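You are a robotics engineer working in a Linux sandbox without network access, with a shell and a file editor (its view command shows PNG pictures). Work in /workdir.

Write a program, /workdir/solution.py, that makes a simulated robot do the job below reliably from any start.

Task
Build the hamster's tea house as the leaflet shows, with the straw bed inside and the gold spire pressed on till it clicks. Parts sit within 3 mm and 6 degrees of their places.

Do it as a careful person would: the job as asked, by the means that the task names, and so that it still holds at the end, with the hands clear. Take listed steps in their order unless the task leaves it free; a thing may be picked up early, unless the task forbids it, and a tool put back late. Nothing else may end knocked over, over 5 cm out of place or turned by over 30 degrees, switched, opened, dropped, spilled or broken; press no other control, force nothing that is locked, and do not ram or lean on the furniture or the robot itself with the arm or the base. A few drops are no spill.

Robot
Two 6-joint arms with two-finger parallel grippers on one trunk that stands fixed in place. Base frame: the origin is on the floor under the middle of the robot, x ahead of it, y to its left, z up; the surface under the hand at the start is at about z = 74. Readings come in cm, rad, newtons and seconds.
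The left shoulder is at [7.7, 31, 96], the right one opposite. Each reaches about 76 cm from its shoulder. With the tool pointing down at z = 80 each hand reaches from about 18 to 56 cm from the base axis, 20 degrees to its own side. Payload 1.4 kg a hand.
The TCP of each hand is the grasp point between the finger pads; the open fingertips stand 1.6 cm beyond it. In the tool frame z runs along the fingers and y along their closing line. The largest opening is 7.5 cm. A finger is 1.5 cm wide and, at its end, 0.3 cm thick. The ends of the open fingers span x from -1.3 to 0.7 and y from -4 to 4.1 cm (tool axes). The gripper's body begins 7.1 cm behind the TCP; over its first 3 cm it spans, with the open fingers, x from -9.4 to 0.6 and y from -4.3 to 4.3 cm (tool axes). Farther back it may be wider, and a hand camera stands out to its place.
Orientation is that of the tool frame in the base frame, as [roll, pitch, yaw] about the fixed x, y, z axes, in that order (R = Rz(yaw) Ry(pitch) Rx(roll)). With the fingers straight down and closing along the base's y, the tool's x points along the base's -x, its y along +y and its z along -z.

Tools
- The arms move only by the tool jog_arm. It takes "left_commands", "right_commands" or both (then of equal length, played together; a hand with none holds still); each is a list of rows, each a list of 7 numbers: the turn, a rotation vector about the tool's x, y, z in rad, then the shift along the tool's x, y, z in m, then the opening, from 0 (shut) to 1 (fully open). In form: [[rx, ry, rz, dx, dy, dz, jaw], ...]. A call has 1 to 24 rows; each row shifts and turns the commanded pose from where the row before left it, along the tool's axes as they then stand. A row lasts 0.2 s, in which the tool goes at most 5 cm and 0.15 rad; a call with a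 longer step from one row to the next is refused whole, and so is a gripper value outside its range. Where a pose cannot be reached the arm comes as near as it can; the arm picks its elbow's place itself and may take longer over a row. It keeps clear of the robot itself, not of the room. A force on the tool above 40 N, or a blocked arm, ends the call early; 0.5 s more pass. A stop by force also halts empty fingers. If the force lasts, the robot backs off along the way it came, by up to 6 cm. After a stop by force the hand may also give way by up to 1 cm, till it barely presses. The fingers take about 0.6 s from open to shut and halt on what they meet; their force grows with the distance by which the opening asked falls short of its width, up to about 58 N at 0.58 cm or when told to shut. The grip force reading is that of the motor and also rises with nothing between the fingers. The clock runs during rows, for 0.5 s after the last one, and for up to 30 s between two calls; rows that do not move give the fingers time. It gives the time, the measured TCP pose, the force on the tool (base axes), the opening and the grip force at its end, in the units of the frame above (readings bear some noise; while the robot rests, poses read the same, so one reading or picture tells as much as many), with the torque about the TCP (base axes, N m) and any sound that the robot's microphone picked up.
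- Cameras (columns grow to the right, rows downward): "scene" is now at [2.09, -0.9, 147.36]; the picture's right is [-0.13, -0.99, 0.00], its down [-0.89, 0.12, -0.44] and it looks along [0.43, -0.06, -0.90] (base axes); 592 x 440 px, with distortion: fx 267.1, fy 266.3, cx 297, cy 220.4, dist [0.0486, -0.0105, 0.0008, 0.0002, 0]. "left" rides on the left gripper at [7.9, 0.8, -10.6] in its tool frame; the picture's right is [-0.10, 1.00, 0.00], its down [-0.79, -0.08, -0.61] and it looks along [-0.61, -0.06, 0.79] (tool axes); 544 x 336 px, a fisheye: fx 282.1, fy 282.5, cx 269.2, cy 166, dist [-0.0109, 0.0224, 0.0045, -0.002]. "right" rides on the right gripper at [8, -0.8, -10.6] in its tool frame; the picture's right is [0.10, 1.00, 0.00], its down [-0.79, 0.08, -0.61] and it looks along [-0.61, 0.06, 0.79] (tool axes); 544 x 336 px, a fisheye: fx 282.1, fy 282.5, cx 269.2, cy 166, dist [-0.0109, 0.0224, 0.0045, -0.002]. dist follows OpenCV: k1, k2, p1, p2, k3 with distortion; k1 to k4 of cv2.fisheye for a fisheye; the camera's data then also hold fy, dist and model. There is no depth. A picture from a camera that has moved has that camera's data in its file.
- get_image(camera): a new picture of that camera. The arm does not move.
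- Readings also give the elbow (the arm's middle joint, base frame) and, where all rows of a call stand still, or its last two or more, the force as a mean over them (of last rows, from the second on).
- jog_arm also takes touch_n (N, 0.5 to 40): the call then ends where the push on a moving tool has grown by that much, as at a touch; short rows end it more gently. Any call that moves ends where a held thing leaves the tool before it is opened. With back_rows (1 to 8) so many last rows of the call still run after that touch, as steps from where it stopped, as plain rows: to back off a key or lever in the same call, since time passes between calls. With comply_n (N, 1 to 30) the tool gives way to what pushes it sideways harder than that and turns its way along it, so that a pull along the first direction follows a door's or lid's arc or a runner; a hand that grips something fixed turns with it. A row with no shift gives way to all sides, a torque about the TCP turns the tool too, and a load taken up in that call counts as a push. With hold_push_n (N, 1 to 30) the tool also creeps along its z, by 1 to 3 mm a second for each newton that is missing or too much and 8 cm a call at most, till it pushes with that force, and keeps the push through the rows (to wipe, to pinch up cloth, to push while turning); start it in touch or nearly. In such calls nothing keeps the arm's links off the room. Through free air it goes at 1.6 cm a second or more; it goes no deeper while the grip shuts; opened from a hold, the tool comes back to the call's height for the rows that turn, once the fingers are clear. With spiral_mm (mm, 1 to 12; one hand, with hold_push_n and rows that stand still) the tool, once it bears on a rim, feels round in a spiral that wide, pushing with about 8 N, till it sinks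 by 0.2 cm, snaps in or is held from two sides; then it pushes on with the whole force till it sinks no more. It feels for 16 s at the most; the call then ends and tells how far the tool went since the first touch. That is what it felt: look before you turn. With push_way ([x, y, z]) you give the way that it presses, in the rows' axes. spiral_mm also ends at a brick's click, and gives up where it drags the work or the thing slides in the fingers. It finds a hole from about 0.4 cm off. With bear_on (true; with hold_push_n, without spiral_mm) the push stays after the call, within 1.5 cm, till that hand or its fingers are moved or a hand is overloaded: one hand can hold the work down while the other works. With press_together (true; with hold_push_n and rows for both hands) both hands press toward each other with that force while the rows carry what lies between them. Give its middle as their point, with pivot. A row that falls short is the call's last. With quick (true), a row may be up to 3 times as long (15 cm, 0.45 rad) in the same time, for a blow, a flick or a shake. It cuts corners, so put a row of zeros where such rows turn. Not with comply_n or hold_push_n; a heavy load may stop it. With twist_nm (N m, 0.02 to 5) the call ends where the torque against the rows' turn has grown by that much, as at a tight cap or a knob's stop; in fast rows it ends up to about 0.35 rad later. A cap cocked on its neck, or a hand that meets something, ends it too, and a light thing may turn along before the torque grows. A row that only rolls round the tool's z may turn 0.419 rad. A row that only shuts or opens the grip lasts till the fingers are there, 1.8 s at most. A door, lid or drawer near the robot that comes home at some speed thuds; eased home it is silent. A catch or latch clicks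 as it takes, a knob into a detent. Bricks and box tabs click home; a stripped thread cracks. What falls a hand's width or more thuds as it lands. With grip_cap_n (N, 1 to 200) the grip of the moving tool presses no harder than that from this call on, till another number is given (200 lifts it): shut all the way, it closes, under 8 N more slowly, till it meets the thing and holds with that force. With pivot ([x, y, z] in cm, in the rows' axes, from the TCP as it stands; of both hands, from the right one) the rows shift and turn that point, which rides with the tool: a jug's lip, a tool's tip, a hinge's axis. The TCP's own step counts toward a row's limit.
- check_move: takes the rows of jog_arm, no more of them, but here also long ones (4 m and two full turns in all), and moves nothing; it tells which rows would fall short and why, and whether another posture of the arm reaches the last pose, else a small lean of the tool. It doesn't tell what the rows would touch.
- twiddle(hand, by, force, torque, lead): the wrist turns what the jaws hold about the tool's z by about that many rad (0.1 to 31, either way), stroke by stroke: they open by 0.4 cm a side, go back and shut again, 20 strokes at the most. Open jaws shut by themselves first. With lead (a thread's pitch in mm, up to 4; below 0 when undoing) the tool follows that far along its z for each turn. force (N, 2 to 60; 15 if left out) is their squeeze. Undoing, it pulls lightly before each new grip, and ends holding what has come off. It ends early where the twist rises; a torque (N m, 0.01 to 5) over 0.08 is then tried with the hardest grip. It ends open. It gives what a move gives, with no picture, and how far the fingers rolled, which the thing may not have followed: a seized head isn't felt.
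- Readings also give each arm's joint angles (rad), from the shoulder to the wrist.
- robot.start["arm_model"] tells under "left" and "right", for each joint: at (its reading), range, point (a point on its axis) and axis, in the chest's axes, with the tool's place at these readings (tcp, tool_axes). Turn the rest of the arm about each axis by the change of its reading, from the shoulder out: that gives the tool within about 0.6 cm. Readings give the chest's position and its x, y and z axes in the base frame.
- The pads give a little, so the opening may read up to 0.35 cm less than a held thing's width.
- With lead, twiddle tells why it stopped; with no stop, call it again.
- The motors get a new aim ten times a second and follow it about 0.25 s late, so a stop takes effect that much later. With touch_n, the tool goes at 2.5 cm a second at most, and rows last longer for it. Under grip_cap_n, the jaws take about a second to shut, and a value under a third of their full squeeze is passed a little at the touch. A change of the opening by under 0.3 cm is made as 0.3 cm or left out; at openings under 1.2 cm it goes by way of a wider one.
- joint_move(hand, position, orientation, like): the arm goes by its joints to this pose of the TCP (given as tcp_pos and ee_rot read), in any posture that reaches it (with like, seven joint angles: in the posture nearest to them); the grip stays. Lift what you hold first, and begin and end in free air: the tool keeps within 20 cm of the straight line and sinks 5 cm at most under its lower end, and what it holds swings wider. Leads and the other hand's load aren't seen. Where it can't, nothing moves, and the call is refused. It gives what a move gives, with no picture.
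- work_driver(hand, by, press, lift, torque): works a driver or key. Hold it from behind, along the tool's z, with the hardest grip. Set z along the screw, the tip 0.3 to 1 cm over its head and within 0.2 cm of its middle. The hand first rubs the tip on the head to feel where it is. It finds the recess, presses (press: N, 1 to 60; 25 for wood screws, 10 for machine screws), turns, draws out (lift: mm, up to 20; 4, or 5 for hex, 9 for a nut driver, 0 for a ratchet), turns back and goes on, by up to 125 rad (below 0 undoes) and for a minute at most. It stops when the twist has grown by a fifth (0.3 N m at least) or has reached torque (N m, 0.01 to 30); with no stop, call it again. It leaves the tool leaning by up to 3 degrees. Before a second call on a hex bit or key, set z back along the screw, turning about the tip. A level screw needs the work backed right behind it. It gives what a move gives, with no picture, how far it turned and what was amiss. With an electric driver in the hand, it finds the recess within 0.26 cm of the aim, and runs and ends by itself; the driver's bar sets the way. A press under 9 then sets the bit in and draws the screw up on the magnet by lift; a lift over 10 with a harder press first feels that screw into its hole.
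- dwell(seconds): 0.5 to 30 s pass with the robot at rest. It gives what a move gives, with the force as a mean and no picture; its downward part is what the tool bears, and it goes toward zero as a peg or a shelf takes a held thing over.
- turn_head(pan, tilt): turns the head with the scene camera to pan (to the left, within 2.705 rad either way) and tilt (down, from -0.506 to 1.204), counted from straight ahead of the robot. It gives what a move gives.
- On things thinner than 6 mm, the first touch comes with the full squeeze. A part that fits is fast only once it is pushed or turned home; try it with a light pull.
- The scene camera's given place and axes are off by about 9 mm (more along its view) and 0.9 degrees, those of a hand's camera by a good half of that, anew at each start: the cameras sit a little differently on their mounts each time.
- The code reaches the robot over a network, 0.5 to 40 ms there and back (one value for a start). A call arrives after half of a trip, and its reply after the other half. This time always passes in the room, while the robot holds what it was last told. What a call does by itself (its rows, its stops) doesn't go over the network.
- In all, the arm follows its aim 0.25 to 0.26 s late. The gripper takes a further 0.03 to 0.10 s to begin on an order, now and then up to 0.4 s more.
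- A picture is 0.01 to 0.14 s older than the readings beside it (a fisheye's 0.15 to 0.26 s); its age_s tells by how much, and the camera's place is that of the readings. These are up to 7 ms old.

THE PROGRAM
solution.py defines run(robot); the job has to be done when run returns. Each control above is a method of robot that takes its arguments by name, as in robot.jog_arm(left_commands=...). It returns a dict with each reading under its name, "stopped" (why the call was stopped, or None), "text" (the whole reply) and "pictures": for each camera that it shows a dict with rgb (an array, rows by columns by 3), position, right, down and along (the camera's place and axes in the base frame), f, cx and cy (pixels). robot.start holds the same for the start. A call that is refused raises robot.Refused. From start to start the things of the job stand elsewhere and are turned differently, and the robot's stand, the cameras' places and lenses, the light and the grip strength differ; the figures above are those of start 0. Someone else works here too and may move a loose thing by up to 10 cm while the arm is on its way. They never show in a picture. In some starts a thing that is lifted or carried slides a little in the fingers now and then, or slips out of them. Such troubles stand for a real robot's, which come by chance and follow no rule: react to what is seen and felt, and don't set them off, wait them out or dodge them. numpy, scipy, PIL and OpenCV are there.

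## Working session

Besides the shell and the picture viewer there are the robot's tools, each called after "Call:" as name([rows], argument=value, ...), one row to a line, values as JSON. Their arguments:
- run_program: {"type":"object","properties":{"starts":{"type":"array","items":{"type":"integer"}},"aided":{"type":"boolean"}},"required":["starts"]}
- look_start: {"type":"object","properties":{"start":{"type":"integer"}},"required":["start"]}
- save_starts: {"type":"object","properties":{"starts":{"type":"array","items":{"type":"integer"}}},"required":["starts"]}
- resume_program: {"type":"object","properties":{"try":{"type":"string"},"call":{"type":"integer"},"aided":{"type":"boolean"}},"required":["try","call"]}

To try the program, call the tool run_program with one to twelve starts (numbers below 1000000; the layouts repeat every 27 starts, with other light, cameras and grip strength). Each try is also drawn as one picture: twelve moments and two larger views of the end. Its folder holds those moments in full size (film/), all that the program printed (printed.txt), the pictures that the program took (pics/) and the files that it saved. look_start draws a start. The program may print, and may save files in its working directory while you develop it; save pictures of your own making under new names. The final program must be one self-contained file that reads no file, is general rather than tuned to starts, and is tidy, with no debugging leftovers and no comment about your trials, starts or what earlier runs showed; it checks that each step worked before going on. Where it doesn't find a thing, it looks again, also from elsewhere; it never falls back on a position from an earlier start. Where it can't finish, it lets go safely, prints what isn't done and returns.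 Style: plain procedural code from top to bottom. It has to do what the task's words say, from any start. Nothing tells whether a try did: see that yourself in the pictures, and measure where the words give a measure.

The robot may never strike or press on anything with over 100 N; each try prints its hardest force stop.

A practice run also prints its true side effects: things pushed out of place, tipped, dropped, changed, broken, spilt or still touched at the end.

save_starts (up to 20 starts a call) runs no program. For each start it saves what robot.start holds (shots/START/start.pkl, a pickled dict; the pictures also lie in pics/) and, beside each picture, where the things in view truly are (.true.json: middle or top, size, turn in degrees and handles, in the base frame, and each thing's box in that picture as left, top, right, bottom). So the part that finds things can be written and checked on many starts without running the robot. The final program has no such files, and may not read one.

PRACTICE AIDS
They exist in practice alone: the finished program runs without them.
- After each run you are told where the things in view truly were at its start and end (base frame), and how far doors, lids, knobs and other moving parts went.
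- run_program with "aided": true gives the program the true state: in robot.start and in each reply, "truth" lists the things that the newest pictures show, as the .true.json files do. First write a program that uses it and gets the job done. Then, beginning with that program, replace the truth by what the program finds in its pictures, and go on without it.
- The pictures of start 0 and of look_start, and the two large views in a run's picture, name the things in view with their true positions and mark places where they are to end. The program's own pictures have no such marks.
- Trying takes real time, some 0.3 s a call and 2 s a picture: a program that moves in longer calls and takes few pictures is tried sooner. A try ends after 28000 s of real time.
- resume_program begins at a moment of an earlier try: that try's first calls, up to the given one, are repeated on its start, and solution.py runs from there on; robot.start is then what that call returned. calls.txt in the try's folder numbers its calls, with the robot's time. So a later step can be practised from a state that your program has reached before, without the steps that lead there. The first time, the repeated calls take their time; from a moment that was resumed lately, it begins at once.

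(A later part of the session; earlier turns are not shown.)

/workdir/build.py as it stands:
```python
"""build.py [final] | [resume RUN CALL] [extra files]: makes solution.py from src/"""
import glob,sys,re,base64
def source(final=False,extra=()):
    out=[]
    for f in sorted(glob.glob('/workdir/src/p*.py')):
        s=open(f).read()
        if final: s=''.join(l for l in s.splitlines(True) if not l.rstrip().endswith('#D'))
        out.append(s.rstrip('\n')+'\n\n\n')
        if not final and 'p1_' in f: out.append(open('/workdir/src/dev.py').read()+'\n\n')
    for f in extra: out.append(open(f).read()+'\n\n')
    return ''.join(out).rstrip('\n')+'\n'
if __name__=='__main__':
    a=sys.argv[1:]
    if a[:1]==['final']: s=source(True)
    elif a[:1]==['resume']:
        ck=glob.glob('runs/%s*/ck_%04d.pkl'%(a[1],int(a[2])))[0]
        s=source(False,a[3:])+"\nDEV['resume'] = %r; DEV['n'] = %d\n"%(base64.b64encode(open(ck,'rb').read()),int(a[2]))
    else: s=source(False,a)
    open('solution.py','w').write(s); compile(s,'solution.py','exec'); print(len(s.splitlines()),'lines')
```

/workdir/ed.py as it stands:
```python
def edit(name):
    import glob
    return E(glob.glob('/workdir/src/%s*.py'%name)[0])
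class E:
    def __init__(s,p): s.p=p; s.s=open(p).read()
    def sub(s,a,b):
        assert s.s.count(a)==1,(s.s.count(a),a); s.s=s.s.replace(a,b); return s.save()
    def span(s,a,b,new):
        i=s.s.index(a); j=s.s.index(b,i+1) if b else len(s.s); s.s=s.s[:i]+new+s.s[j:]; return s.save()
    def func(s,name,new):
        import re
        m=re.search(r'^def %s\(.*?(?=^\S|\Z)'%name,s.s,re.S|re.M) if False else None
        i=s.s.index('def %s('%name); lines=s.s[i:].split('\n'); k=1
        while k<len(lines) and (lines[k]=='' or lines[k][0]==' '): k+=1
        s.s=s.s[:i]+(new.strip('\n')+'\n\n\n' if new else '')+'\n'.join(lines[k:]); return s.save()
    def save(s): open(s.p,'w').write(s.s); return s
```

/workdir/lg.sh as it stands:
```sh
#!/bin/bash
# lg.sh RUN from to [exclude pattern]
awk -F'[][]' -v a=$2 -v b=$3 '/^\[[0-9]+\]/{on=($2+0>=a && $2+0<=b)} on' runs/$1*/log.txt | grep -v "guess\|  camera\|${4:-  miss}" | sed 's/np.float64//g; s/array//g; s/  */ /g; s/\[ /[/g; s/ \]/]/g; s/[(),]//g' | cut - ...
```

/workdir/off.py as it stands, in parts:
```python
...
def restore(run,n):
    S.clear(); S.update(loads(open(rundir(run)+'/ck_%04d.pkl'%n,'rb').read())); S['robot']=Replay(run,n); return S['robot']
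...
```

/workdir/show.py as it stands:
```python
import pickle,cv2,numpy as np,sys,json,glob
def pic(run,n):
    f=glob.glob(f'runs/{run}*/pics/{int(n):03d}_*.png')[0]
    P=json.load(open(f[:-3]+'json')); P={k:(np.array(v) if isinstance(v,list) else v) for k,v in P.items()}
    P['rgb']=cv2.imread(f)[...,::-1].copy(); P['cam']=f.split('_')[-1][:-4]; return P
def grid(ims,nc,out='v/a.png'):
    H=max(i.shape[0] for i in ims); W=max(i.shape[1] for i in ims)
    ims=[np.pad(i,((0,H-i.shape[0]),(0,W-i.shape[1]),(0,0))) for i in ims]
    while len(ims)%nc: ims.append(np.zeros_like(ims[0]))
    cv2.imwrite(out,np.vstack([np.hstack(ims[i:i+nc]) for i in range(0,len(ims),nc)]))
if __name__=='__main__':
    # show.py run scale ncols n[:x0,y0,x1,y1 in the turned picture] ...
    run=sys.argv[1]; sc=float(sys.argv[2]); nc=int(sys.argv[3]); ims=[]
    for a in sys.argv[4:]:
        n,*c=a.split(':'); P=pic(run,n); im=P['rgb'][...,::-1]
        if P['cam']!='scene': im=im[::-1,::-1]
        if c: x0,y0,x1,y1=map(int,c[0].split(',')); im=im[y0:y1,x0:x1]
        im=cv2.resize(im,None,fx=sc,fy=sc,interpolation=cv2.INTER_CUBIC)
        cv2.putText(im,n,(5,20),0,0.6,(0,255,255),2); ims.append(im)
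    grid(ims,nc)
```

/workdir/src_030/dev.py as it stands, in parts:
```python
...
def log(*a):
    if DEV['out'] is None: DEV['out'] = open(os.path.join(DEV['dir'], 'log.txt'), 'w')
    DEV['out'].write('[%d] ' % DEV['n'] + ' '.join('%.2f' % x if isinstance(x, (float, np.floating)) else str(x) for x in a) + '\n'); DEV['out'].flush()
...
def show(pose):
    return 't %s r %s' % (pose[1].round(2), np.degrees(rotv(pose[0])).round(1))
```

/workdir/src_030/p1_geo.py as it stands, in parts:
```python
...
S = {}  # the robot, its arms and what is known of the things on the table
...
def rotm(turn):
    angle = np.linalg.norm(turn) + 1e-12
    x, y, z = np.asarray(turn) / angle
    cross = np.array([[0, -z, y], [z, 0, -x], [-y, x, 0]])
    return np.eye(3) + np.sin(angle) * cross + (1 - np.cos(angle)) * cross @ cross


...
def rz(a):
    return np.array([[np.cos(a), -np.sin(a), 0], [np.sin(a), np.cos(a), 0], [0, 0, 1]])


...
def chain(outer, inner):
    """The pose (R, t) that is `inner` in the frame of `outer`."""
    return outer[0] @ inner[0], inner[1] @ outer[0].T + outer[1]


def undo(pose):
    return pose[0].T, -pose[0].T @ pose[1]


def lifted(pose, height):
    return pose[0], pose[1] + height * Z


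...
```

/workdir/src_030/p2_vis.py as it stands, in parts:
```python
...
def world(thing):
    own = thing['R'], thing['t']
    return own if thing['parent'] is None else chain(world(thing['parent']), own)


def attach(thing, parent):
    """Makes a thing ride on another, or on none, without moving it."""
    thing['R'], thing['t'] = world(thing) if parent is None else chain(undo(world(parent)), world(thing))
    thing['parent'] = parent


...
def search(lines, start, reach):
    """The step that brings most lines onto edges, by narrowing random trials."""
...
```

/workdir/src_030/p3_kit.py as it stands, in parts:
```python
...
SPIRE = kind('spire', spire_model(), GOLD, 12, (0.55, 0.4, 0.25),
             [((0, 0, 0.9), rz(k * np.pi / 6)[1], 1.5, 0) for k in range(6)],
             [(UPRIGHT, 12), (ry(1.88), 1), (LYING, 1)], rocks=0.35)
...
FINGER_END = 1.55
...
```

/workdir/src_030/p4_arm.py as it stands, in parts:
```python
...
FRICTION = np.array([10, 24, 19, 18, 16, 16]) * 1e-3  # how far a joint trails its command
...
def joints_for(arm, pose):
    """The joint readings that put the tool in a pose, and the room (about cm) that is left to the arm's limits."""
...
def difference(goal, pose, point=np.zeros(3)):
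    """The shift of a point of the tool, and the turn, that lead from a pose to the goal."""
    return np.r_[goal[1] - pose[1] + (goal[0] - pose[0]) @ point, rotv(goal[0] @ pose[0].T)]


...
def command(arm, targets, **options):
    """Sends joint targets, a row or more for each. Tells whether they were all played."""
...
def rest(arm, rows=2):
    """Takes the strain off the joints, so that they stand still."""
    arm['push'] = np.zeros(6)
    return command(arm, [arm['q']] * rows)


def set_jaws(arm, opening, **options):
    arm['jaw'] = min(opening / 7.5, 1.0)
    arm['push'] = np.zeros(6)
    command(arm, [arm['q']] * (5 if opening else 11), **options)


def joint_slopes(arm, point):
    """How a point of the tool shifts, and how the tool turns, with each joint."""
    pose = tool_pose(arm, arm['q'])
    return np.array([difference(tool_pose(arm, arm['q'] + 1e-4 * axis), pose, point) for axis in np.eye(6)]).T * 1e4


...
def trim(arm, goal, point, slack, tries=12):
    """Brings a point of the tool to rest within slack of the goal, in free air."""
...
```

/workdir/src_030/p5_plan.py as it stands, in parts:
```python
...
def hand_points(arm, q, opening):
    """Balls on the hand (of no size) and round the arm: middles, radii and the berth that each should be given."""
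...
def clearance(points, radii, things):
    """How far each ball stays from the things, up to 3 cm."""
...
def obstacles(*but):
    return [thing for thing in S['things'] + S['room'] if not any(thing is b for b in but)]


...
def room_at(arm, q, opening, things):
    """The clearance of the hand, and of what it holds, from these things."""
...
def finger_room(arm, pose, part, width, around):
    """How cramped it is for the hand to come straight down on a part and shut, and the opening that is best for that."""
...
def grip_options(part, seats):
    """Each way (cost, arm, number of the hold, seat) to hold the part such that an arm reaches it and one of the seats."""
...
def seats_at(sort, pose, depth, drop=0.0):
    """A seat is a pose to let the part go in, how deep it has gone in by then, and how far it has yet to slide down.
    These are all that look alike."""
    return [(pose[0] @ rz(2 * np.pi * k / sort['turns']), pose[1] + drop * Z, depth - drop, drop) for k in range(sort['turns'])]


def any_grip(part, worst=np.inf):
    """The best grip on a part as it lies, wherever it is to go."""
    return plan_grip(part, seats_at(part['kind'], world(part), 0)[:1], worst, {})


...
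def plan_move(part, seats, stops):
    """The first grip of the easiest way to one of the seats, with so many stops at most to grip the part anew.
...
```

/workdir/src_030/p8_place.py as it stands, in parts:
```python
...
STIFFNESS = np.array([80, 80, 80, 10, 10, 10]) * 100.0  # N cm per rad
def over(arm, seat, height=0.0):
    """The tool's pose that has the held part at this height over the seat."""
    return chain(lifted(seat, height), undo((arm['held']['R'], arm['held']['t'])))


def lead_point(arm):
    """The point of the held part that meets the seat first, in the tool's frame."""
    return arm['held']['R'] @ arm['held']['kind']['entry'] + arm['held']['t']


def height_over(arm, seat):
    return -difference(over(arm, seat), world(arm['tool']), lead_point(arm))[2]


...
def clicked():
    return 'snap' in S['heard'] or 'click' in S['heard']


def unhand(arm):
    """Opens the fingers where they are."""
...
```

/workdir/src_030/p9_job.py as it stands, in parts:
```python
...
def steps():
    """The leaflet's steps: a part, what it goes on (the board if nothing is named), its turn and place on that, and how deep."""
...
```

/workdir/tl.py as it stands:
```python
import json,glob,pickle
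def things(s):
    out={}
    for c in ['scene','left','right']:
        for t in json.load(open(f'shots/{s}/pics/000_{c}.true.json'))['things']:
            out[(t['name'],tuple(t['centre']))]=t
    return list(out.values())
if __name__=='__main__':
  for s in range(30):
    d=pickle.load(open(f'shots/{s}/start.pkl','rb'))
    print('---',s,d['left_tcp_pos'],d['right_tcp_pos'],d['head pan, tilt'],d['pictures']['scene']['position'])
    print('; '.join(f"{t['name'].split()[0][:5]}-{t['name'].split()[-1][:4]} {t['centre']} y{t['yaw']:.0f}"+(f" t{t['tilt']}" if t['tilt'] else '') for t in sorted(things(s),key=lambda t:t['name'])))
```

```bash
cd /workdir && ./lg.sh 030_start78 1156 1290 'miss \|widen\|follow\|guess' 190 | cut -c1-200
```

```text
[1156] gap 1.37 force 30.50
[1159] watch t [-11.12 13.51 26.13] r [49.4 119.4 -24.5]
[1164] look ['right' 0.85 [-0.06 0.23 0.35 0.53 -0.23 0.08] 'left' 0.79 [-0.03 -0.08 -0.18 0.48 0.12 -0.38]]
[1164] part spire 0.88 [0.05 0. -0.02 0.15 -0.39 -0.02] t [1.68 0.21 19.04] r [-0.1 -0.4 30.7]
[1164] line up False 0 [-0.03 -0.17 -1.73 0.15 -0.18 -0.13]
[1168] look ['right' 0.82 [-0.02 0.04 -0.  0.07 -0.03 0.05] 'left' 0.79 [0.02 -0.01 -0.03 -0.01 -0.01 -0.04]]
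[1168] part spire 0.67 [0.01 -0. -0.01 0.02 0.09 -0.] t [1.63 0.03 17.37] r [-0.2 -0.2 30.5]
[1168] line up False 1 [0.02 0.01 -0.06 0.26 -0.28 0.06]
[1168] lower 1.41 [-0.01 -0.01 -1.41 -0.15 0.36 0.06] F [0.2 0.1 0.0]
[1169] lower 1.09 [0.03 0. -1.09 0.02 -0. -0.01] F [-4.2 -3.1 -2.7]
[1170] lower 0.95 [0.09 -0.1 -0.95 0.12 -0.14 -0.06] F [1.9 0.0 1.0]
[1171] lower 0.89 [0.1 0.05 -0.89 0.58 -0.1 -0.13] F [5.1 3.0 1.1]
[1172] lower 0.82 [-0.03 0.02 -0.82 0.55 0.15 -0.12] F [-1.5 -1.0 -1.4]
[1173] lower 0.71 [0.05 0.03 -0.71 0.77 -0.18 -0.12] F [-3.6 -0.9 -1.7]
[1174] lower 0.72 [0.05 0.03 -0.72 0.68 -0.24 -0.02] F [-0.4 0.6 -0.3]
[1175] lower 0.62 [0. 0.09 -0.62 0.74 -0.34 -0.02] F [0.5 0.1 0.2]
[1176] lower 0.25 [0.01 0.17 -0.25 0.99 -0.71 0.04] F [-3.1 -1.5 0.0]
[1177] lower 0.25 [-0.03 0.04 -0.25 0.66 -0.74 0.12] F [-2.1 -1.1 1.4]
[1178] lower 0.12 [-0.04 0.08 -0.12 0.26 0.16 0.2] F [6.4 3.4 2.2]
[1179] lower 0.05 [-0.04 0.09 -0.05 0.37 0.1 0.09] F [-2.7 -1.4 1.6]
[1180] lower 0.04 [-0.04 0.1 -0.04 0.34 0.14 0.15] F [-1.9 0.0 1.8]
[1181] lower 0.02 [-0.01 0.06 -0.02 0.4 0.05 0.03] F [-4.5 -3.9 0.8]
[1184] look ['right' 0.82 [-0.  -0.01 0.01 -0.07 -0.01 -0.07] 'left' 0.76 [0.03 -0.  -0.03 -0.03 0.01 -0.02]]
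[1184] part spire 0.88 [0. 0. -0.01 0.02 -0.01 -0.] t [1.64 -0.04 16.07] r [-0.7 0.1 30.4]
[1184] lowered 0.11 [-0.02 0.06 -0.11 0.42 0.16 0.11]
[1184] lowest 0.17
[1189] press 4 0.04 [-0.01 0.02 -0.04 0.44 0.04 -0.01] F [0.7 1.4 5.7] False
[1190] press 6 -0.03 [0.06 -0.07 0.03 0.52 0.02 -0.12] F [2.1 1.0 10.2] False
[1191] press 8 -0.07 [0.08 -0.09 0.07 0.52 0.03 -0.12] F [1.0 0.3 12.9] False
[1192] press 10 -0.09 [0.08 -0.1 0.09 0.52 0.03 -0.12] F [-0.2 -0.7 14.5] False
[1193] press 12 -0.11 [0.07 -0.08 0.11 0.52 0.02 -0.12] F [1.0 0.9 16.6] False
[1194] press 14 -0.15 [0.1 -0.12 0.15 0.54 -0.1 -0.13] F [0.1 -0.3 18.1] False
[1195] press 16 -0.20 [0.1 -0.14 0.2 0.53 -0.1 -0.24] F [-0.6 -1.4 20.6] False
[1196] press 18 -0.48 [0.08 -0.1 0.48 0.54 -0.1 -0.13] F [0.9 -0.1 22.3] False
[1197] press 20 -0.77 [0.08 -0.05 0.77 0.54 -0.1 -0.01] F [-0.5 -0.6 23.2] False
[1198] press 22 -0.93 [0.22 -0.02 0.93 0.8 -0.39 -0.12] F [-0.1 -1.0 25.7] False
[1199] press 24 -1.16 [0.24 -0.01 1.16 0.87 -0.69 -0.14] F [0.1 1.0 27.5] False
[1200] press 26 -1.37 [0.24 0. 1.37 1.12 -0.86 -0.13] F [1.0 0.9 31.2] False
[1206] look ['right' 0.84 [0.03 -0.05 -0.  -0.03 -0.05 -0.06] 'left' 0.79 [-0.  -0.03 -0.01 -0.02 0.02 -0.05]]
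[1206] part spire 0.71 [-0.19 -0.02 -0.16 -0.22 0.65 0.03] t [1.76 0.08 17.39] r [-0.7 0.8 30.5]
[1206] line up False 0 [-0.11 -0.04 -0.08 1.01 -1.1 0.06]
[1210] look ['right' 0.82 [-0.01 0.02 0.02 -0.01 0.01 0.02] 'left' 0.78 [0.  -0.01 -0.01 -0.  -0.01 -0.]]
[1210] part spire 0.67 [-0.03 0. -0. 0. -0.22 -0.] t [1.65 0. 17.13] r [-0.2 -0.5 30.5]
[1210] line up False 1 [0.01 0.03 0.18 0.28 0.01 0.04]
[1210] lower 1.17 [-0.03 0.01 -1.17 -0.14 0.66 0.04] F [0.9 0.7 -0.2]
[1211] lower 1.12 [-0.05 0.07 -1.12 -0.12 0.53 0.09] F [0.5 -0.2 -0.4]
[1212] lower 1.10 [-0.06 0.09 -1.1 -0.12 0.53 0.09] F [0.8 1.2 1.3]
[1213] lower 0.71 [0.01 -0.01 -0.71 -0.06 -0.18 0.04] F [2.1 2.0 0.2]
[1214] lower 0.57 [0.07 -0.04 -0.57 0. -0.48 0.02] F [0.3 -0.2 0.9]
[1215] lower 0.49 [0.13 -0.13 -0.49 0.07 -0.57 -0.03] F [-4.8 -3.2 1.6]
[1216] lower 0.48 [0.08 -0.13 -0.48 0.15 -0.38 -0.12] F [-3.5 -1.5 2.9]
[1217] lower 0.48 [0.13 -0.17 -0.48 0.16 -0.5 -0.13] F [-5.7 -3.9 1.7]
[1218] lower 0.45 [0.09 -0.14 -0.45 0.34 -0.46 -0.22] F [-6.1 -4.6 1.5]
[1219] lower 0.45 [0.07 -0.07 -0.45 0.34 -0.46 -0.11] F [-2.7 -0.8 4.4]
[1220] lower 0.45 [0.06 -0.04 -0.45 0.19 -0.55 -0.02] F [-3.9 -2.0 4.4]
[1221] lower 0.45 [0.06 -0.04 -0.45 0.19 -0.55 -0.02] F [-3.4 -1.9 4.4]
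[1225] look ['right' 0.81 [-0.07 0.04 -0.01 -0.01 -0.03 0.01] 'left' 0.81 [-0.01 -0.01 -0.01 -0.02 0.03 0.]]
[1225] part spire 0.77 [-0.02 0.01 -0.01 0.04 -0.14 -0.01] t [1.52 0.1 16.52] r [-0.3 0.5 30.6]
[1225] lowered 0.56 [0.1 -0.09 -0.56 0.19 -0.31 -0.03]
[1225] lowest 0.24
[1226] press 4 0.45 [0.14 -0.16 -0.45 0.22 -0.35 -0.14] F [3.0 1.4 8.7] False
[1227] press 6 0.40 [0.11 -0.1 -0.4 0.29 -0.45 -0.03] F [2.4 2.4 13.3] False
[1228] press 8 0.34 [0.12 -0.08 -0.34 0.29 -0.45 -0.03] F [0.0 0.9 13.7] False
[1229] press 10 0.31 [0.14 -0.11 -0.31 0.34 -0.41 -0.14] F [2.4 1.6 15.4] False
[1230] press 12 0.31 [0.14 -0.12 -0.31 0.34 -0.41 -0.14] F [1.2 0.6 17.3] False
[1231] press 14 0.27 [0.15 -0.15 -0.27 0.34 -0.41 -0.14] F [1.5 1.3 20.4] False
[1232] press 16 0.20 [0.22 -0.2 -0.2 0.45 -0.47 -0.24] F [0.8 0.9 22.3] False
[1233] press 18 0.12 [0.27 -0.18 -0.12 0.51 -0.57 -0.36] F [0.9 0.7 24.3] False
[1234] press 20 0.03 [0.35 -0.16 -0.03 0.48 -0.52 -0.24] F [1.1 0.4 27.0] False
[1235] press 22 -0.70 [0.74 0.26 0.7 1.49 -1.8 -0.23] F [-1.4 -1.3 23.7] False
[1236] press 24 -1.02 [0.83 0.42 1.02 1.81 -2.27 -0.12] F [-0.6 -0.5 27.7] False
[1237] press 26 -1.29 [0.87 0.42 1.29 1.96 -2.5 -0.12] F [1.1 2.0 30.6] False
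[1243] look ['right' 0.83 [0.04 -0.06 -0.01 0.06 -0.05 -0.09] 'left' 0.81 [0.  -0.  -0.02 -0.01 -0.02 0.03]]
[1243] part spire 0.19 [-0.27 0. -0.17 -0. -0.14 0.01] t [1.18 -0.21 17.16] r [-1.1 1.7 30.6]
[1243] line up False 0 [0.56 0.29 0.15 1.64 -1.89 -0.01]
[1249] look ['right' 0.84 [-0.06 0.09 -0.02 -0.07 -0.  0.13] 'left' 0.8 [-0.  0.01 -0.  -0.01 -0.01 0.06]]
[1249] part spire 0.25 [0.05 0. 0.03 -0. 0.03 -0.] t [1.7 0.08 17.39] r [-0.5 -0.8 30.5]
[1249] line up False 1 [0.04 0.01 -0.08 0.41 0.33 0.01]
[1249] lower 1.43 [0.01 -0.01 -1.43 -0.01 0.97 0.] F [1.1 0.4 0.7]
[1250] lower 1.43 [0.02 -0.02 -1.43 -0.01 0.97 0.] F [1.2 0.2 0.5]
[1251] lower 1.36 [0.08 -0.1 -1.36 0.05 0.88 -0.23] F [3.0 2.2 0.6]
[1252] lower 1.21 [0.04 0.01 -1.21 0.39 0.9 -0.07] F [3.1 2.3 0.8]
[1253] lower 0.95 [0.12 0.02 -0.95 0.67 0.48 -0.19] F [-0.8 -1.5 -0.2]
[1254] lower 0.71 [-0.16 -0.17 -0.71 0.45 0.8 -0.19] F [-1.5 -2.0 -1.1]
[1255] lower 0.54 [0.13 0.08 -0.54 1.06 -0.08 -0.08] F [-0.7 -0.2 0.4]
[1256] lower 0.47 [0.11 0.07 -0.47 1.06 -0.08 -0.08] F [-4.1 -1.8 2.1]
[1257] lower 0.47 [0.13 0.04 -0.47 1.04 -0.16 -0.09] F [-5.0 -3.8 1.5]
[1258] lower 0.47 [0.05 0.13 -0.47 0.68 -0.34 0.26] F [-2.2 -0.9 4.2]
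[1259] lower 0.45 [0.08 0.07 -0.45 0.58 -0.41 0.13] F [-5.6 -4.0 2.2]
[1260] lower 0.45 [0.09 0.1 -0.45 0.72 -0.51 0.14] F [-3.5 -0.7 2.7]
[1261] lower 0.44 [0.08 0.09 -0.44 0.72 -0.51 0.14] F [-6.3 -4.2 2.5]
[1262] lower 0.44 [0.09 0.11 -0.44 0.72 -0.51 0.14] F [-3.0 -2.2 3.6]
[1266] look ['right' 0.84 [-0.03 -0.01 0.02 -0.03 -0.1  -0.05] 'left' 0.82 [-0.03 -0.03 0.  0.01 0.  -0.05]]
[1266] part spire 0.19 [-0.01 -0. -0.01 0. -0.01 0.] t [1.62 -0.07 16.53] r [-0.8 0.6 30.4]
[1266] lowered 0.57 [-0. 0.08 -0.57 0.68 -0.31 0.18]
[1266] lowest 0.07
[1283] look ['right' 0.82 [-0.05 0.03 -0.  0.04 0.03 -0.02] 'left' 0.79 [0.  -0.01 0.  -0.  -0.01 0.04]]
[1283] part spire 0.12 [0.12 -0.12 0.2 0.21 0.2 0.] t [1.75 -0.11 16.16] r [0.1 0.3 30.5]
[1283] placed 0.12 [-0.12 0.12 -0.2 -0.21 -0.2 -0.]
[1287] look ['right' 0.78 [-0.03 -0.06 -0.01 0.  -0.  -0.06] 'left' 0.79 [-0.  -0.01 -0.  0.  0.01 0.02]]
[1287] part spire 0.08 [-0. 0. -0.02 -0.02 -0.01 0.] t [1.62 0.02 15.94] r [-0.2 0.1 30.5]
[1287] placed 0.08 [0. -0. 0.02 0.02 0.01 -0.]
[1287] TROUBLE the spire has not stayed in its place
[1287] plan right -0.11 open 3.70 lean 7.31 t [1.51 -0.04 17.84] r [-45.6 166.8 2.6] to t [1.62 0.01 15.97] r [-0.1 0.2 31.] 0.9 0
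```

```bash
cd /workdir && for d in runs/028_* runs/029_* runs/030_*; do python3 - $d <<'E'
import sys,re
d=sys.argv[1]
try: L=open(d+'/log.txt').read().split('\n')
except: sys.exit()
out=[];cur=[];g=''
for l in L:
    m=re.search(r'\] gap (\S+) force (\S+)',l)
    if m: g=m[2]
    m=re.search(r'lowest (\S+)',l)
    if m: cur=['low '+m[1]+' grip '+g+':']; out.append(cur)
    m=re.search(r'press (\d+) (\S+) .* F \[(.*?)\] (\w+)',l)
    if m: cur.append('%.0f/%s%s'%(float(m[3].split(',')[2]),m[2],'*' if m[4]=='True' else ''))
for c in out: print(d[5:],c[0],c[1] if len(c)>1 else '','...',' '.join(c[-4:]))
E
done
```

```text
028_start100 low 0.04 grip 34.10: 6/0.02 ... 11/-0.09 14/-0.15 16/-0.17 17/-0.23*
028_start114 low 0.27 grip 30.90: 6/0.34 ... 22/0.22 23/0.12 26/-0.04 26/-0.22*
028_start118 low 0.53 grip 32.70: 6/0.08 ... 17/-0.02 17/-0.07 19/-0.24 20/-0.24*
028_start58 low -0.21 grip 35.20: 6/-0.10 ... 13/-0.20 15/-0.26 16/-0.27 17/-0.45*
028_start62 low -0.32 grip 30.40:  ... low -0.32 grip 30.40:
028_start65 low -0.19 grip 31.70: 8/0.10 ... 11/-0.02 12/0.02 15/-0.12 15/-0.24*
028_start75 low 0.54 grip 34.80: 9/0.04 ... 11/0.02 11/-0.11 13/-0.11 16/-0.21*
028_start83 low 0.22 grip 30.90: 6/0.05 ... 13/0.00 17/-0.07 15/-0.25 20/-0.35*
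028_start90 low 0.32 grip 32.70: 8/-2.06 ... 24/-2.77 27/-2.82 29/-2.88 30/-2.95
028_start90 low 0.06 grip 32.70:  ... low 0.06 grip 32.70:
028_start94 low -0.09 grip 33.80: 7/-0.00 ... 18/-0.17 20/-0.22 20/-0.39 24/-0.58*
029_start14 low 0.36 grip 28.40: 5/-0.07 ... 5/-0.07 10/-0.07 13/-0.07 12/-0.17*
029_start15 low 0.27 grip 31.30: 11/-0.13 ... 11/-0.13 12/-0.13 13/-0.26 16/-0.39*
029_start16 low 0.26 grip 35.20: 11/0.12 ... 20/-0.28 22/-0.30 24/-0.41 26/-0.53*
029_start17 low 0.45 grip 30.80: 6/0.09 ... 12/-0.04 15/-0.15 14/-0.15 15/-0.21*
029_start20 low 0.33 grip 30.10: 10/0.13 ... 23/-0.51 25/-0.75 25/-1.09 29/-1.38
029_start20 low 0.06 grip 30.10: 6/-0.12 ... 23/-0.90 22/-0.94 26/-0.94 28/-0.99*
029_start23 low 0.40 grip 31.00: 8/0.06 ... 10/0.04 14/0.00 19/-0.24 20/-0.37*
029_start25 low 0.68 grip 33.50: 6/0.08 ... 21/-0.16 21/-0.21 24/-0.35 25/-0.62*
029_start26 low 0.39 grip 32.50: 8/0.06 ... 8/0.06 10/-0.00 14/-0.00 14/-0.13*
029_start62 low 0.36 grip 29.80: 6/0.02 ... 11/0.02 17/-0.11 17/-0.11 21/-0.14*
029_start90 low 0.22 grip 30.10: 7/0.14 ... 21/-0.28 23/-0.36 24/-0.52 26/-0.81*
030_start118 low 0.47 grip 34.80: 6/-0.02 ... 14/-0.16 15/-0.19 19/-0.25 19/-0.36*
030_start16 low 0.40 grip 30.90: 4/-0.04 ... 22/-0.63 25/-0.81 27/-1.32 29/-1.59
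030_start16 low 0.07 grip 30.90: 5/-0.12 ... 21/-0.66 24/-0.72 24/-1.00 27/-1.40*
030_start22 low 0.20 grip 30.00: 5/-0.18 ... 17/-0.43 19/-0.49 21/-0.66 22/-0.85*
030_start25 low 0.40 grip 34.60: 7/-0.00 ... 21/-0.27 23/-0.30 23/-0.35 25/-0.63*
030_start26 low 0.30 grip 31.40: 8/-0.13 ... 8/-0.13 12/-0.18 13/-0.22 14/-0.39*
030_start54 low 0.13 grip 35.80: 6/-0.04 ... 20/-0.28 22/-0.31 24/-0.35 25/-0.52*
030_start55 low 0.27 grip 34.00: 8/-0.07 ... 16/-0.33 19/-0.39 21/-0.48 23/-0.71*
030_start58 low 0.24 grip 32.30: 7/-0.00 ... 14/-0.13 16/-0.15 17/-0.19 16/-0.32*
030_start62 low 0.38 grip 30.30: 10/-0.06 ... 15/-0.24 18/-0.29 20/-0.33 22/-0.62*
030_start73 low 0.21 grip 32.10: 7/-0.09 ... 13/-0.12 11/-0.16 15/-0.21 17/-0.33*
030_start78 low 0.17 grip 30.50: 6/0.04 ... 23/-0.77 26/-0.93 28/-1.16 31/-1.37
030_start78 low 0.24 grip 30.50: 9/0.45 ... 27/0.03 24/-0.70 28/-1.02 31/-1.29
030_start78 low 0.07 grip 30.50:  ... low 0.07 grip 30.50:
030_start87 low 0.27 grip 33.20: 5/0.02 ... 18/-0.13 21/-0.16 24/-0.25 25/-0.35*
```

```bash
cd /workdir && for s in 54 87; do n=$(grep "step 14" runs/030_start$s/log.txt | sed 's/\[\([0-9]*\)\].*/\1/'); echo "== $s $n"; grep "plan \|find spire\|TROUBLE\|STOP\|gap \|lowered\|placed\|hemmed" runs/030_start$s/log.txt | awk -F'[][]' -v n=$n '$2>n' | cut -c1-200; done
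```

```text
== 54 865
[875] find spire 0.85 t [ 20.97 -35.17  -0.64] r [114.6  52.8 -83.7]
[875] plan right 1.67 open 1.10 lean 0.00 t [ 20.57 -35.64   1.01] r [-163.5  -75.3   -0. ] to t [ 20.97 -35.17  -0.64] r [114.6  52.8 -83.7] ()
[932] find spire 0.88 t [ 20.6  -34.61  -0.64] r [115.3  52.2 -84.1]
[943] find spire 0.85 t [ 21.09 -34.67  -0.64] r [115.8  51.6 -84.4]
[943] plan right 2.89 open 1.10 lean 11.46 t [ 20.47 -35.36   0.98] r [-68.9 154.7   6.9] to t [ 21.09 -34.67  -0.64] r [115.8  51.6 -84.4] ()
[1018] find spire 0.82 t [ 20.59 -34.67  -0.63] r [116.   51.4 -84.5]
[1029] find spire 0.83 t [ 20.99 -34.44  -0.63] r [116.3  51.1 -84.7]
[1029] plan right 2.94 open 1.10 lean 11.46 t [ 20.36 -35.13   0.99] r [-68.1 155.1   6.8] to t [ 20.99 -34.44  -0.63] r [116.3  51.1 -84.7] ()
[1100] find spire 0.85 t [ 19.72 -34.1   -0.62] r [113.7  54.  -82.8]
[1111] find spire 0.84 t [ 20.04 -33.85  -0.62] r [113.9  53.7 -83.1]
[1111] plan right 1.46 open 1.10 lean 0.00 t [ 19.65 -34.33   1.03] r [162.8  76.8   0. ] to t [ 20.04 -33.85  -0.62] r [113.9  53.7 -83.1] ()
[1167] find spire 0.88 t [ 20.29 -34.13  -0.62] r [114.6  52.9 -83.6]
[1167] TROUBLE the spire cannot be drawn clear
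[1178] find spire 0.85 t [ 20.58 -34.22  -0.64] r [114.8  52.7 -83.8]
[1178] plan right 2.51 open 1.10 lean 11.46 t [ 19.97 -34.92   0.98] r [-70.6 154.    7.1] to t [ 20.58 -34.22  -0.64] r [114.8  52.7 -83.8] ()
[1246] find spire 0.82 t [ 20.13 -34.08  -0.64] r [114.5  52.8 -83.8]
[1257] find spire 0.80 t [ 20.53 -33.85  -0.96] r [ 98.2  44.6 -98.3]
[1257] plan right 6.52 open 3.70 lean 37.43 t [ 19.42 -35.12   0.07] r [-59.9 131.6  20.3] to t [  0.48 -16.27   0.25] r [-26.2   7.  148. ] (0, 0)
[1269] gap 1.37 force 32.60
[1285] find spire 0.81 t [ -0.23 -16.09   0.  ] r [ -0.4   0.1 149.7]
[1285] plan right -0.23 open 3.70 lean 7.79 t [ -0.35 -16.02   1.89] r [ 45.1 166.5  -3.1] to t [ 1.47  0.15 15.99] r [  -0.2    0.1 -150.3] (0.9, 0)
[1290] find spire 0.86 t [ -0.23 -16.07   0.  ] r [ -0.3   0.4 148.5]
[1296] gap 1.37 force 35.80
[1326] lowered 0.84 [ 0.16  0.07 -0.84  0.27 -0.77 -0.17]
[1347] lowered 0.10 [ 0.04  0.02 -0.1   0.59 -0.76 -0.13]
[1370] placed 0.72 [0.01 0.03 0.   0.04 0.12 0.07]
== 87 1051
[1063] find spire 0.70 t [ 18.13 -24.85  -0.65] r [-139.6   13.5  102. ]
[1063] plan right 1.80 open 1.10 lean 11.46 t [ 17.22 -24.68   0.98] r [ 16.3 167.8  -1.6] to t [ 18.13 -24.85  -0.65] r [-139.6   13.5  102. ] ()
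[1117] find spire 0.86 t [ 18.13 -24.59  -0.67] r [-139.2   14.3  101.8]
[1127] find spire 0.66 t [ 18.04 -24.71  -0.67] r [-139.6   13.4  102.1]
[1127] plan right 1.80 open 1.10 lean 11.46 t [ 17.13 -24.53   0.95] r [ 16.2 167.8  -1.6] to t [ 18.04 -24.71  -0.67] r [-139.6   13.4  102.1] ()
[1192] find spire 0.89 t [ 18.24 -24.28  -0.69] r [-142.6    6.8  104.4]
[1203] find spire 0.65 t [ 18.29 -24.29  -0.69] r [-143.9    3.   105.8]
[1203] plan right 1.79 open 1.10 lean 11.46 t [ 17.36 -24.25   0.94] r [  3.5 168.5  -0.4] to t [ 18.29 -24.29  -0.69] r [-143.9    3.   105.8] ()
[1267] find spire 0.90 t [ 18.67 -24.05  -0.71] r [-139.8   11.9  103.1]
[1278] find spire 0.76 t [ 18.78 -23.97  -0.97] r [-123.9    7.1  123.9]
[1278] plan right 6.48 open 3.70 lean 37.47 t [ 17.1  -23.77   0.06] r [  8.2 142.3  -2.8] to t [  0.48 -16.27   0.25] r [-26.2   7.  148. ] (0, 0)
[1292] gap 1.39 force 33.30
[1309] find spire 0.79 t [  0.05 -16.37   0.  ] r [ -0.5   0.2 150.5]
[1309] plan right -0.25 open 3.70 lean 7.87 t [ -0.07 -16.3    1.9 ] r [ 43.9 166.7  -3. ] to t [ 1.58  0.05 15.95] r [   0.2   -1.2 -149.7] (0.9, 0)
[1314] find spire 0.87 t [  0.04 -16.38   0.  ] r [ -0.5   0.2 150.9]
[1323] gap 1.39 force 33.20
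[1355] lowered 0.11 [ 0.02  0.03 -0.11 -0.05  0.26  0.11]
[1371] placed 0.74 [-0.03  0.03 -0.   -0.1  -0.25  0.07]
```

```bash
cd /workdir && cat > pf3.py <<'E'
from off import *
def case(run,n,t,r):
    restore(run,n)
    part=S['parts']['spire'][0]; part['lost']=False
    part['R'],part['t']=rotm(np.radians(r)),np.array(t)
    _,base,yaw,at,depth=steps()[-1]
    return part,seats_at(SPIRE,chain(world(base),(rz(yaw),np.array(at,float))),depth)
if __name__=='__main__':
    part,seats=case('030_start78',1025,[-12.15,9.61,0.73],[90.3,52.8,-90.3])
    g=any_grip(part); print('any',g and (g['arm']['name'],g['cost'],g['opening'],show(chain(world(part),g['hold']))))
    opts=grip_options(part,seats_at(SPIRE,world(part),0)[:1]); print(len(opts))
    for cost,arm,number,seat in opts[:14]:
        R,point,width,_=(c[number] for c in SPIRE['holds']); hold=(R,point-(FINGER_END-0.4)*R[:,2]); pose=chain(world(part),hold)
        q=joints_for(arm,pose)[0]; pts,rad,berth=hand_points(arm,q,2.7)
        print(round(cost,2),arm['name'],show(pose),'room',(clearance(pts,rad,obstacles(part))/berth).min().round(2),'trunk',round(room_at(arm,q,2.7,[]),2),'part',clearance(pts,rad,[part]).min().round(2),finger_room(arm,pose,part,width,obstacles(part)))
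    t=time.time(); p=plan_move(part,seats,2); print(p and (p['arm']['name'],p['cost'],show(p['seat'])),time.time()-t)
E
timeout 560 python3 pf3.py
```

```text
any ('right', np.float64(0.4098577146328741), np.float64(3.7), 't [-12.59   8.83   1.88] r [-90.8 155.4   0. ]')
148
-0.4 right t [-12.74   8.57   1.84] r [-84.1 143.9  11.1] room 1.73 trunk 2.51 part 0.61 (np.float64(0.7680296999231115), np.float64(3.7))
-0.27 left t [-12.45   9.08   1.84] r [147.9  86.5 -19.5] room 1.73 trunk -0.8 part 0.61 (inf, None)
-0.26 right t [-12.67   8.69   1.87] r [-87.5 149.7   5.7] room 2.31 trunk 3.0 part 0.61 (np.float64(0.19206825747224654), np.float64(3.7))
-0.22 right t [-12.81   8.44   1.79] r [-80.7 138.   16.1] room 1.24 trunk 1.45 part 0.61 (inf, None)
-0.15 left t [-12.52   8.96   1.87] r [151.9  88.8 -10. ] room 2.31 trunk -2.02 part 0.61 (inf, None)
-0.07 left t [-12.38   9.21   1.79] r [143.5  83.9 -28.6] room 1.24 trunk 0.54 part 0.61 (inf, None)
0.0 right t [-12.59   8.83   1.88] r [-90.8 155.4   0. ] room 2.62 trunk 3.0 part 0.61 (0.0, np.float64(3.7))
0.1 left t [-12.59   8.83   1.88] r [-155.4  -90.8   -0. ] room 2.96 trunk -3.15 part 0.61 (inf, None)
0.26 right t [-12.52   8.96   1.87] r [  87.5 -149.7    5.7] room 2.19 trunk 3.0 part 0.61 (np.float64(0.3079261419531667), np.float64(3.7))
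0.35 left t [-12.67   8.69   1.87] r [-151.9  -88.8  -10. ] room 2.19 trunk -4.33 part 0.61 (inf, None)
0.43 left t [-12.59   8.83   1.88] r [-90.8 155.4   0. ] room 2.33 trunk -0.05 part 0.61 (inf, None)
0.5 left t [-12.31   9.33   1.73] r [138.8  81.1 -37.2] room 0.84 trunk 1.96 part 0.61 (np.float64(2.6439255160974957), np.float64(3.7))
0.52 right t [-12.45   9.08   1.84] r [  84.1 -143.9   11.1] room 1.5 trunk 3.0 part 0.61 (np.float64(0.9986811291618996), np.float64(3.7))
0.61 left t [-12.74   8.57   1.84] r [-147.9  -86.5  -19.5] room 1.5 trunk -5.34 part 0.61 (inf, None)
None 263.9192125797272
```

```bash
cd /workdir && python3 - <<'E'
from ed import edit
e=edit('p8')
e.func('grip_higher','''
def grip_firmly(arm):
    """Takes the hardest grip on a part that stands in its seat, and a higher one if the fingers would bear on its base."""
    part = arm['held']
    R, t = world(part)
    lowest = ((hand_points(arm, arm['q'], arm['gap'])[0] - t) @ R[:, 2]).min()
    log('lowest', lowest)  #D
    if lowest < 0.2:
        unhand(arm)
        trim(arm, lifted(world(arm['tool']), 0.55 - lowest), FINGER_END * Z, (0.08, 0.1, 2, 2))
        attach(part, arm['tool'])
        arm['held'] = part
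    set_jaws(arm, 0, grip_cap_n=200)
    log('gap', arm['gap'], 'force', S['reply'][arm['name'] + '_grip_force'])  #D
''')
e.func('press','''
def press(arm, seat):
    """Pushes the held part straight down, harder and harder, till it clicks or the fingers slide down it."""
    part = arm['held']
    stood = world(part)
    grip_firmly(arm)
    for force in range(4, 36, 2):
        give = -force * joint_slopes(arm, lead_point(arm))[2] / STIFFNESS
        if (clicked() or height_over(arm, seat) < -0.5 - 0.012 * force
                or not command(arm, [arm['q'] + give + np.clip(give, -FRICTION, FRICTION)] * 2)):
            break
        log('  press', force, height_over(arm, seat), difference(over(arm, seat), world(arm['tool']), lead_point(arm)) * [1, 1, 1, 57, 57, 57], 'F', S['reply'][arm['name'] + '_contact_force'], clicked())  #D
    rest(arm)
    if height_over(arm, seat) < 0:
        part['R'], part['t'] = chain(undo(world(arm['tool'])), (stood[0], np.r_[stood[1][:2], seat[1][2]]))
''')
e.sub("""        if press(arm, seat) if arm['held']['kind'] is SPIRE and height < seat[2] - 0.12 else height < max(0.18, 0.1 * seat[2]):
            return
""","""        for _ in range(2 if arm['held']['kind'] is SPIRE and height < seat[2] - 0.12 else 0):
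            if not clicked():
                press(arm, seat)
        if clicked() if arm['held']['kind'] is SPIRE else height < max(0.18, 0.1 * seat[2]):
            return
""")
E
grep -n "lowered\|TROUBLE\|plan \|watch" runs/030_start16/log.txt | awk -F'[][]' '$2>600 && $2<1030' | cut -c1-200
```

```text
1162:[619] lowered 0.08 [ 0.01  0.03 -0.08  0.54 -0.69 -0.01]
1171:[625] plan right 1.22 open 2.80 lean 15.00 t [ -8.   -32.64   3.73] r [-119.3  119.3   15.7] to t [-6.7 -5.   0.2] r [0. 0. 0.] (1.0, 0)
1194:[643] watch t [-30.54   2.54  23.76] r [ 19.2 146.   -5.7]
1238:[667] lowered 1.25 [-0.01 -0.09 -1.25 -0.87  0.24  0.21]
1302:[703] lowered 0.22 [-0.01 -0.02 -0.22 -0.94 -0.07 -0.03]
1346:[727] lowered 1.31 [-0.24 -0.24 -1.31 -0.13  0.71  0.06]
1414:[763] lowered 1.02 [ 0.06  0.06 -1.02 -0.03 -0.33  0.26]
1464:[788] lowered 1.03 [ 0.04 -0.14 -1.03  0.11 -0.16  0.15]
1523:[819] lowered 1.03 [-0.07 -0.   -1.03  0.19 -0.49  0.01]
1567:[842] lowered 1.04 [-0.   -0.09 -1.04  0.08 -0.13  0.14]
1615:[867] lowered 1.02 [-0.12  0.04 -1.02  0.22  0.32  0.07]
1622:[872] TROUBLE the railing does not go in
1629:[877] watch t [-30.54   2.54  23.76] r [ 19.2 146.   -5.7]
1671:[900] lowered 1.26 [-0.1  -0.05 -1.26  0.26  0.77 -0.09]
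1749:[941] lowered 0.20 [ 0.05 -0.   -0.2   0.38 -0.95  0.11]
1802:[971] lowered 1.03 [-0.14 -0.01 -1.03  0.82  0.53  0.04]
1855:[997] lowered 0.03 [ 0.04  0.08 -0.03  0.93  0.13 -0.03]
1864:[1003] plan right 1.16 open 6.20 lean 29.70 t [  5.92 -19.93   3.04] r [ -0.7 150.3  -0.3] to t [1.5  0.   7.75] r [0. 0. 0.] (1.0, 0)
1890:[1021] watch t [-8.75 19.51 24.34] r [ 70.2 121.5 -27.6]
```

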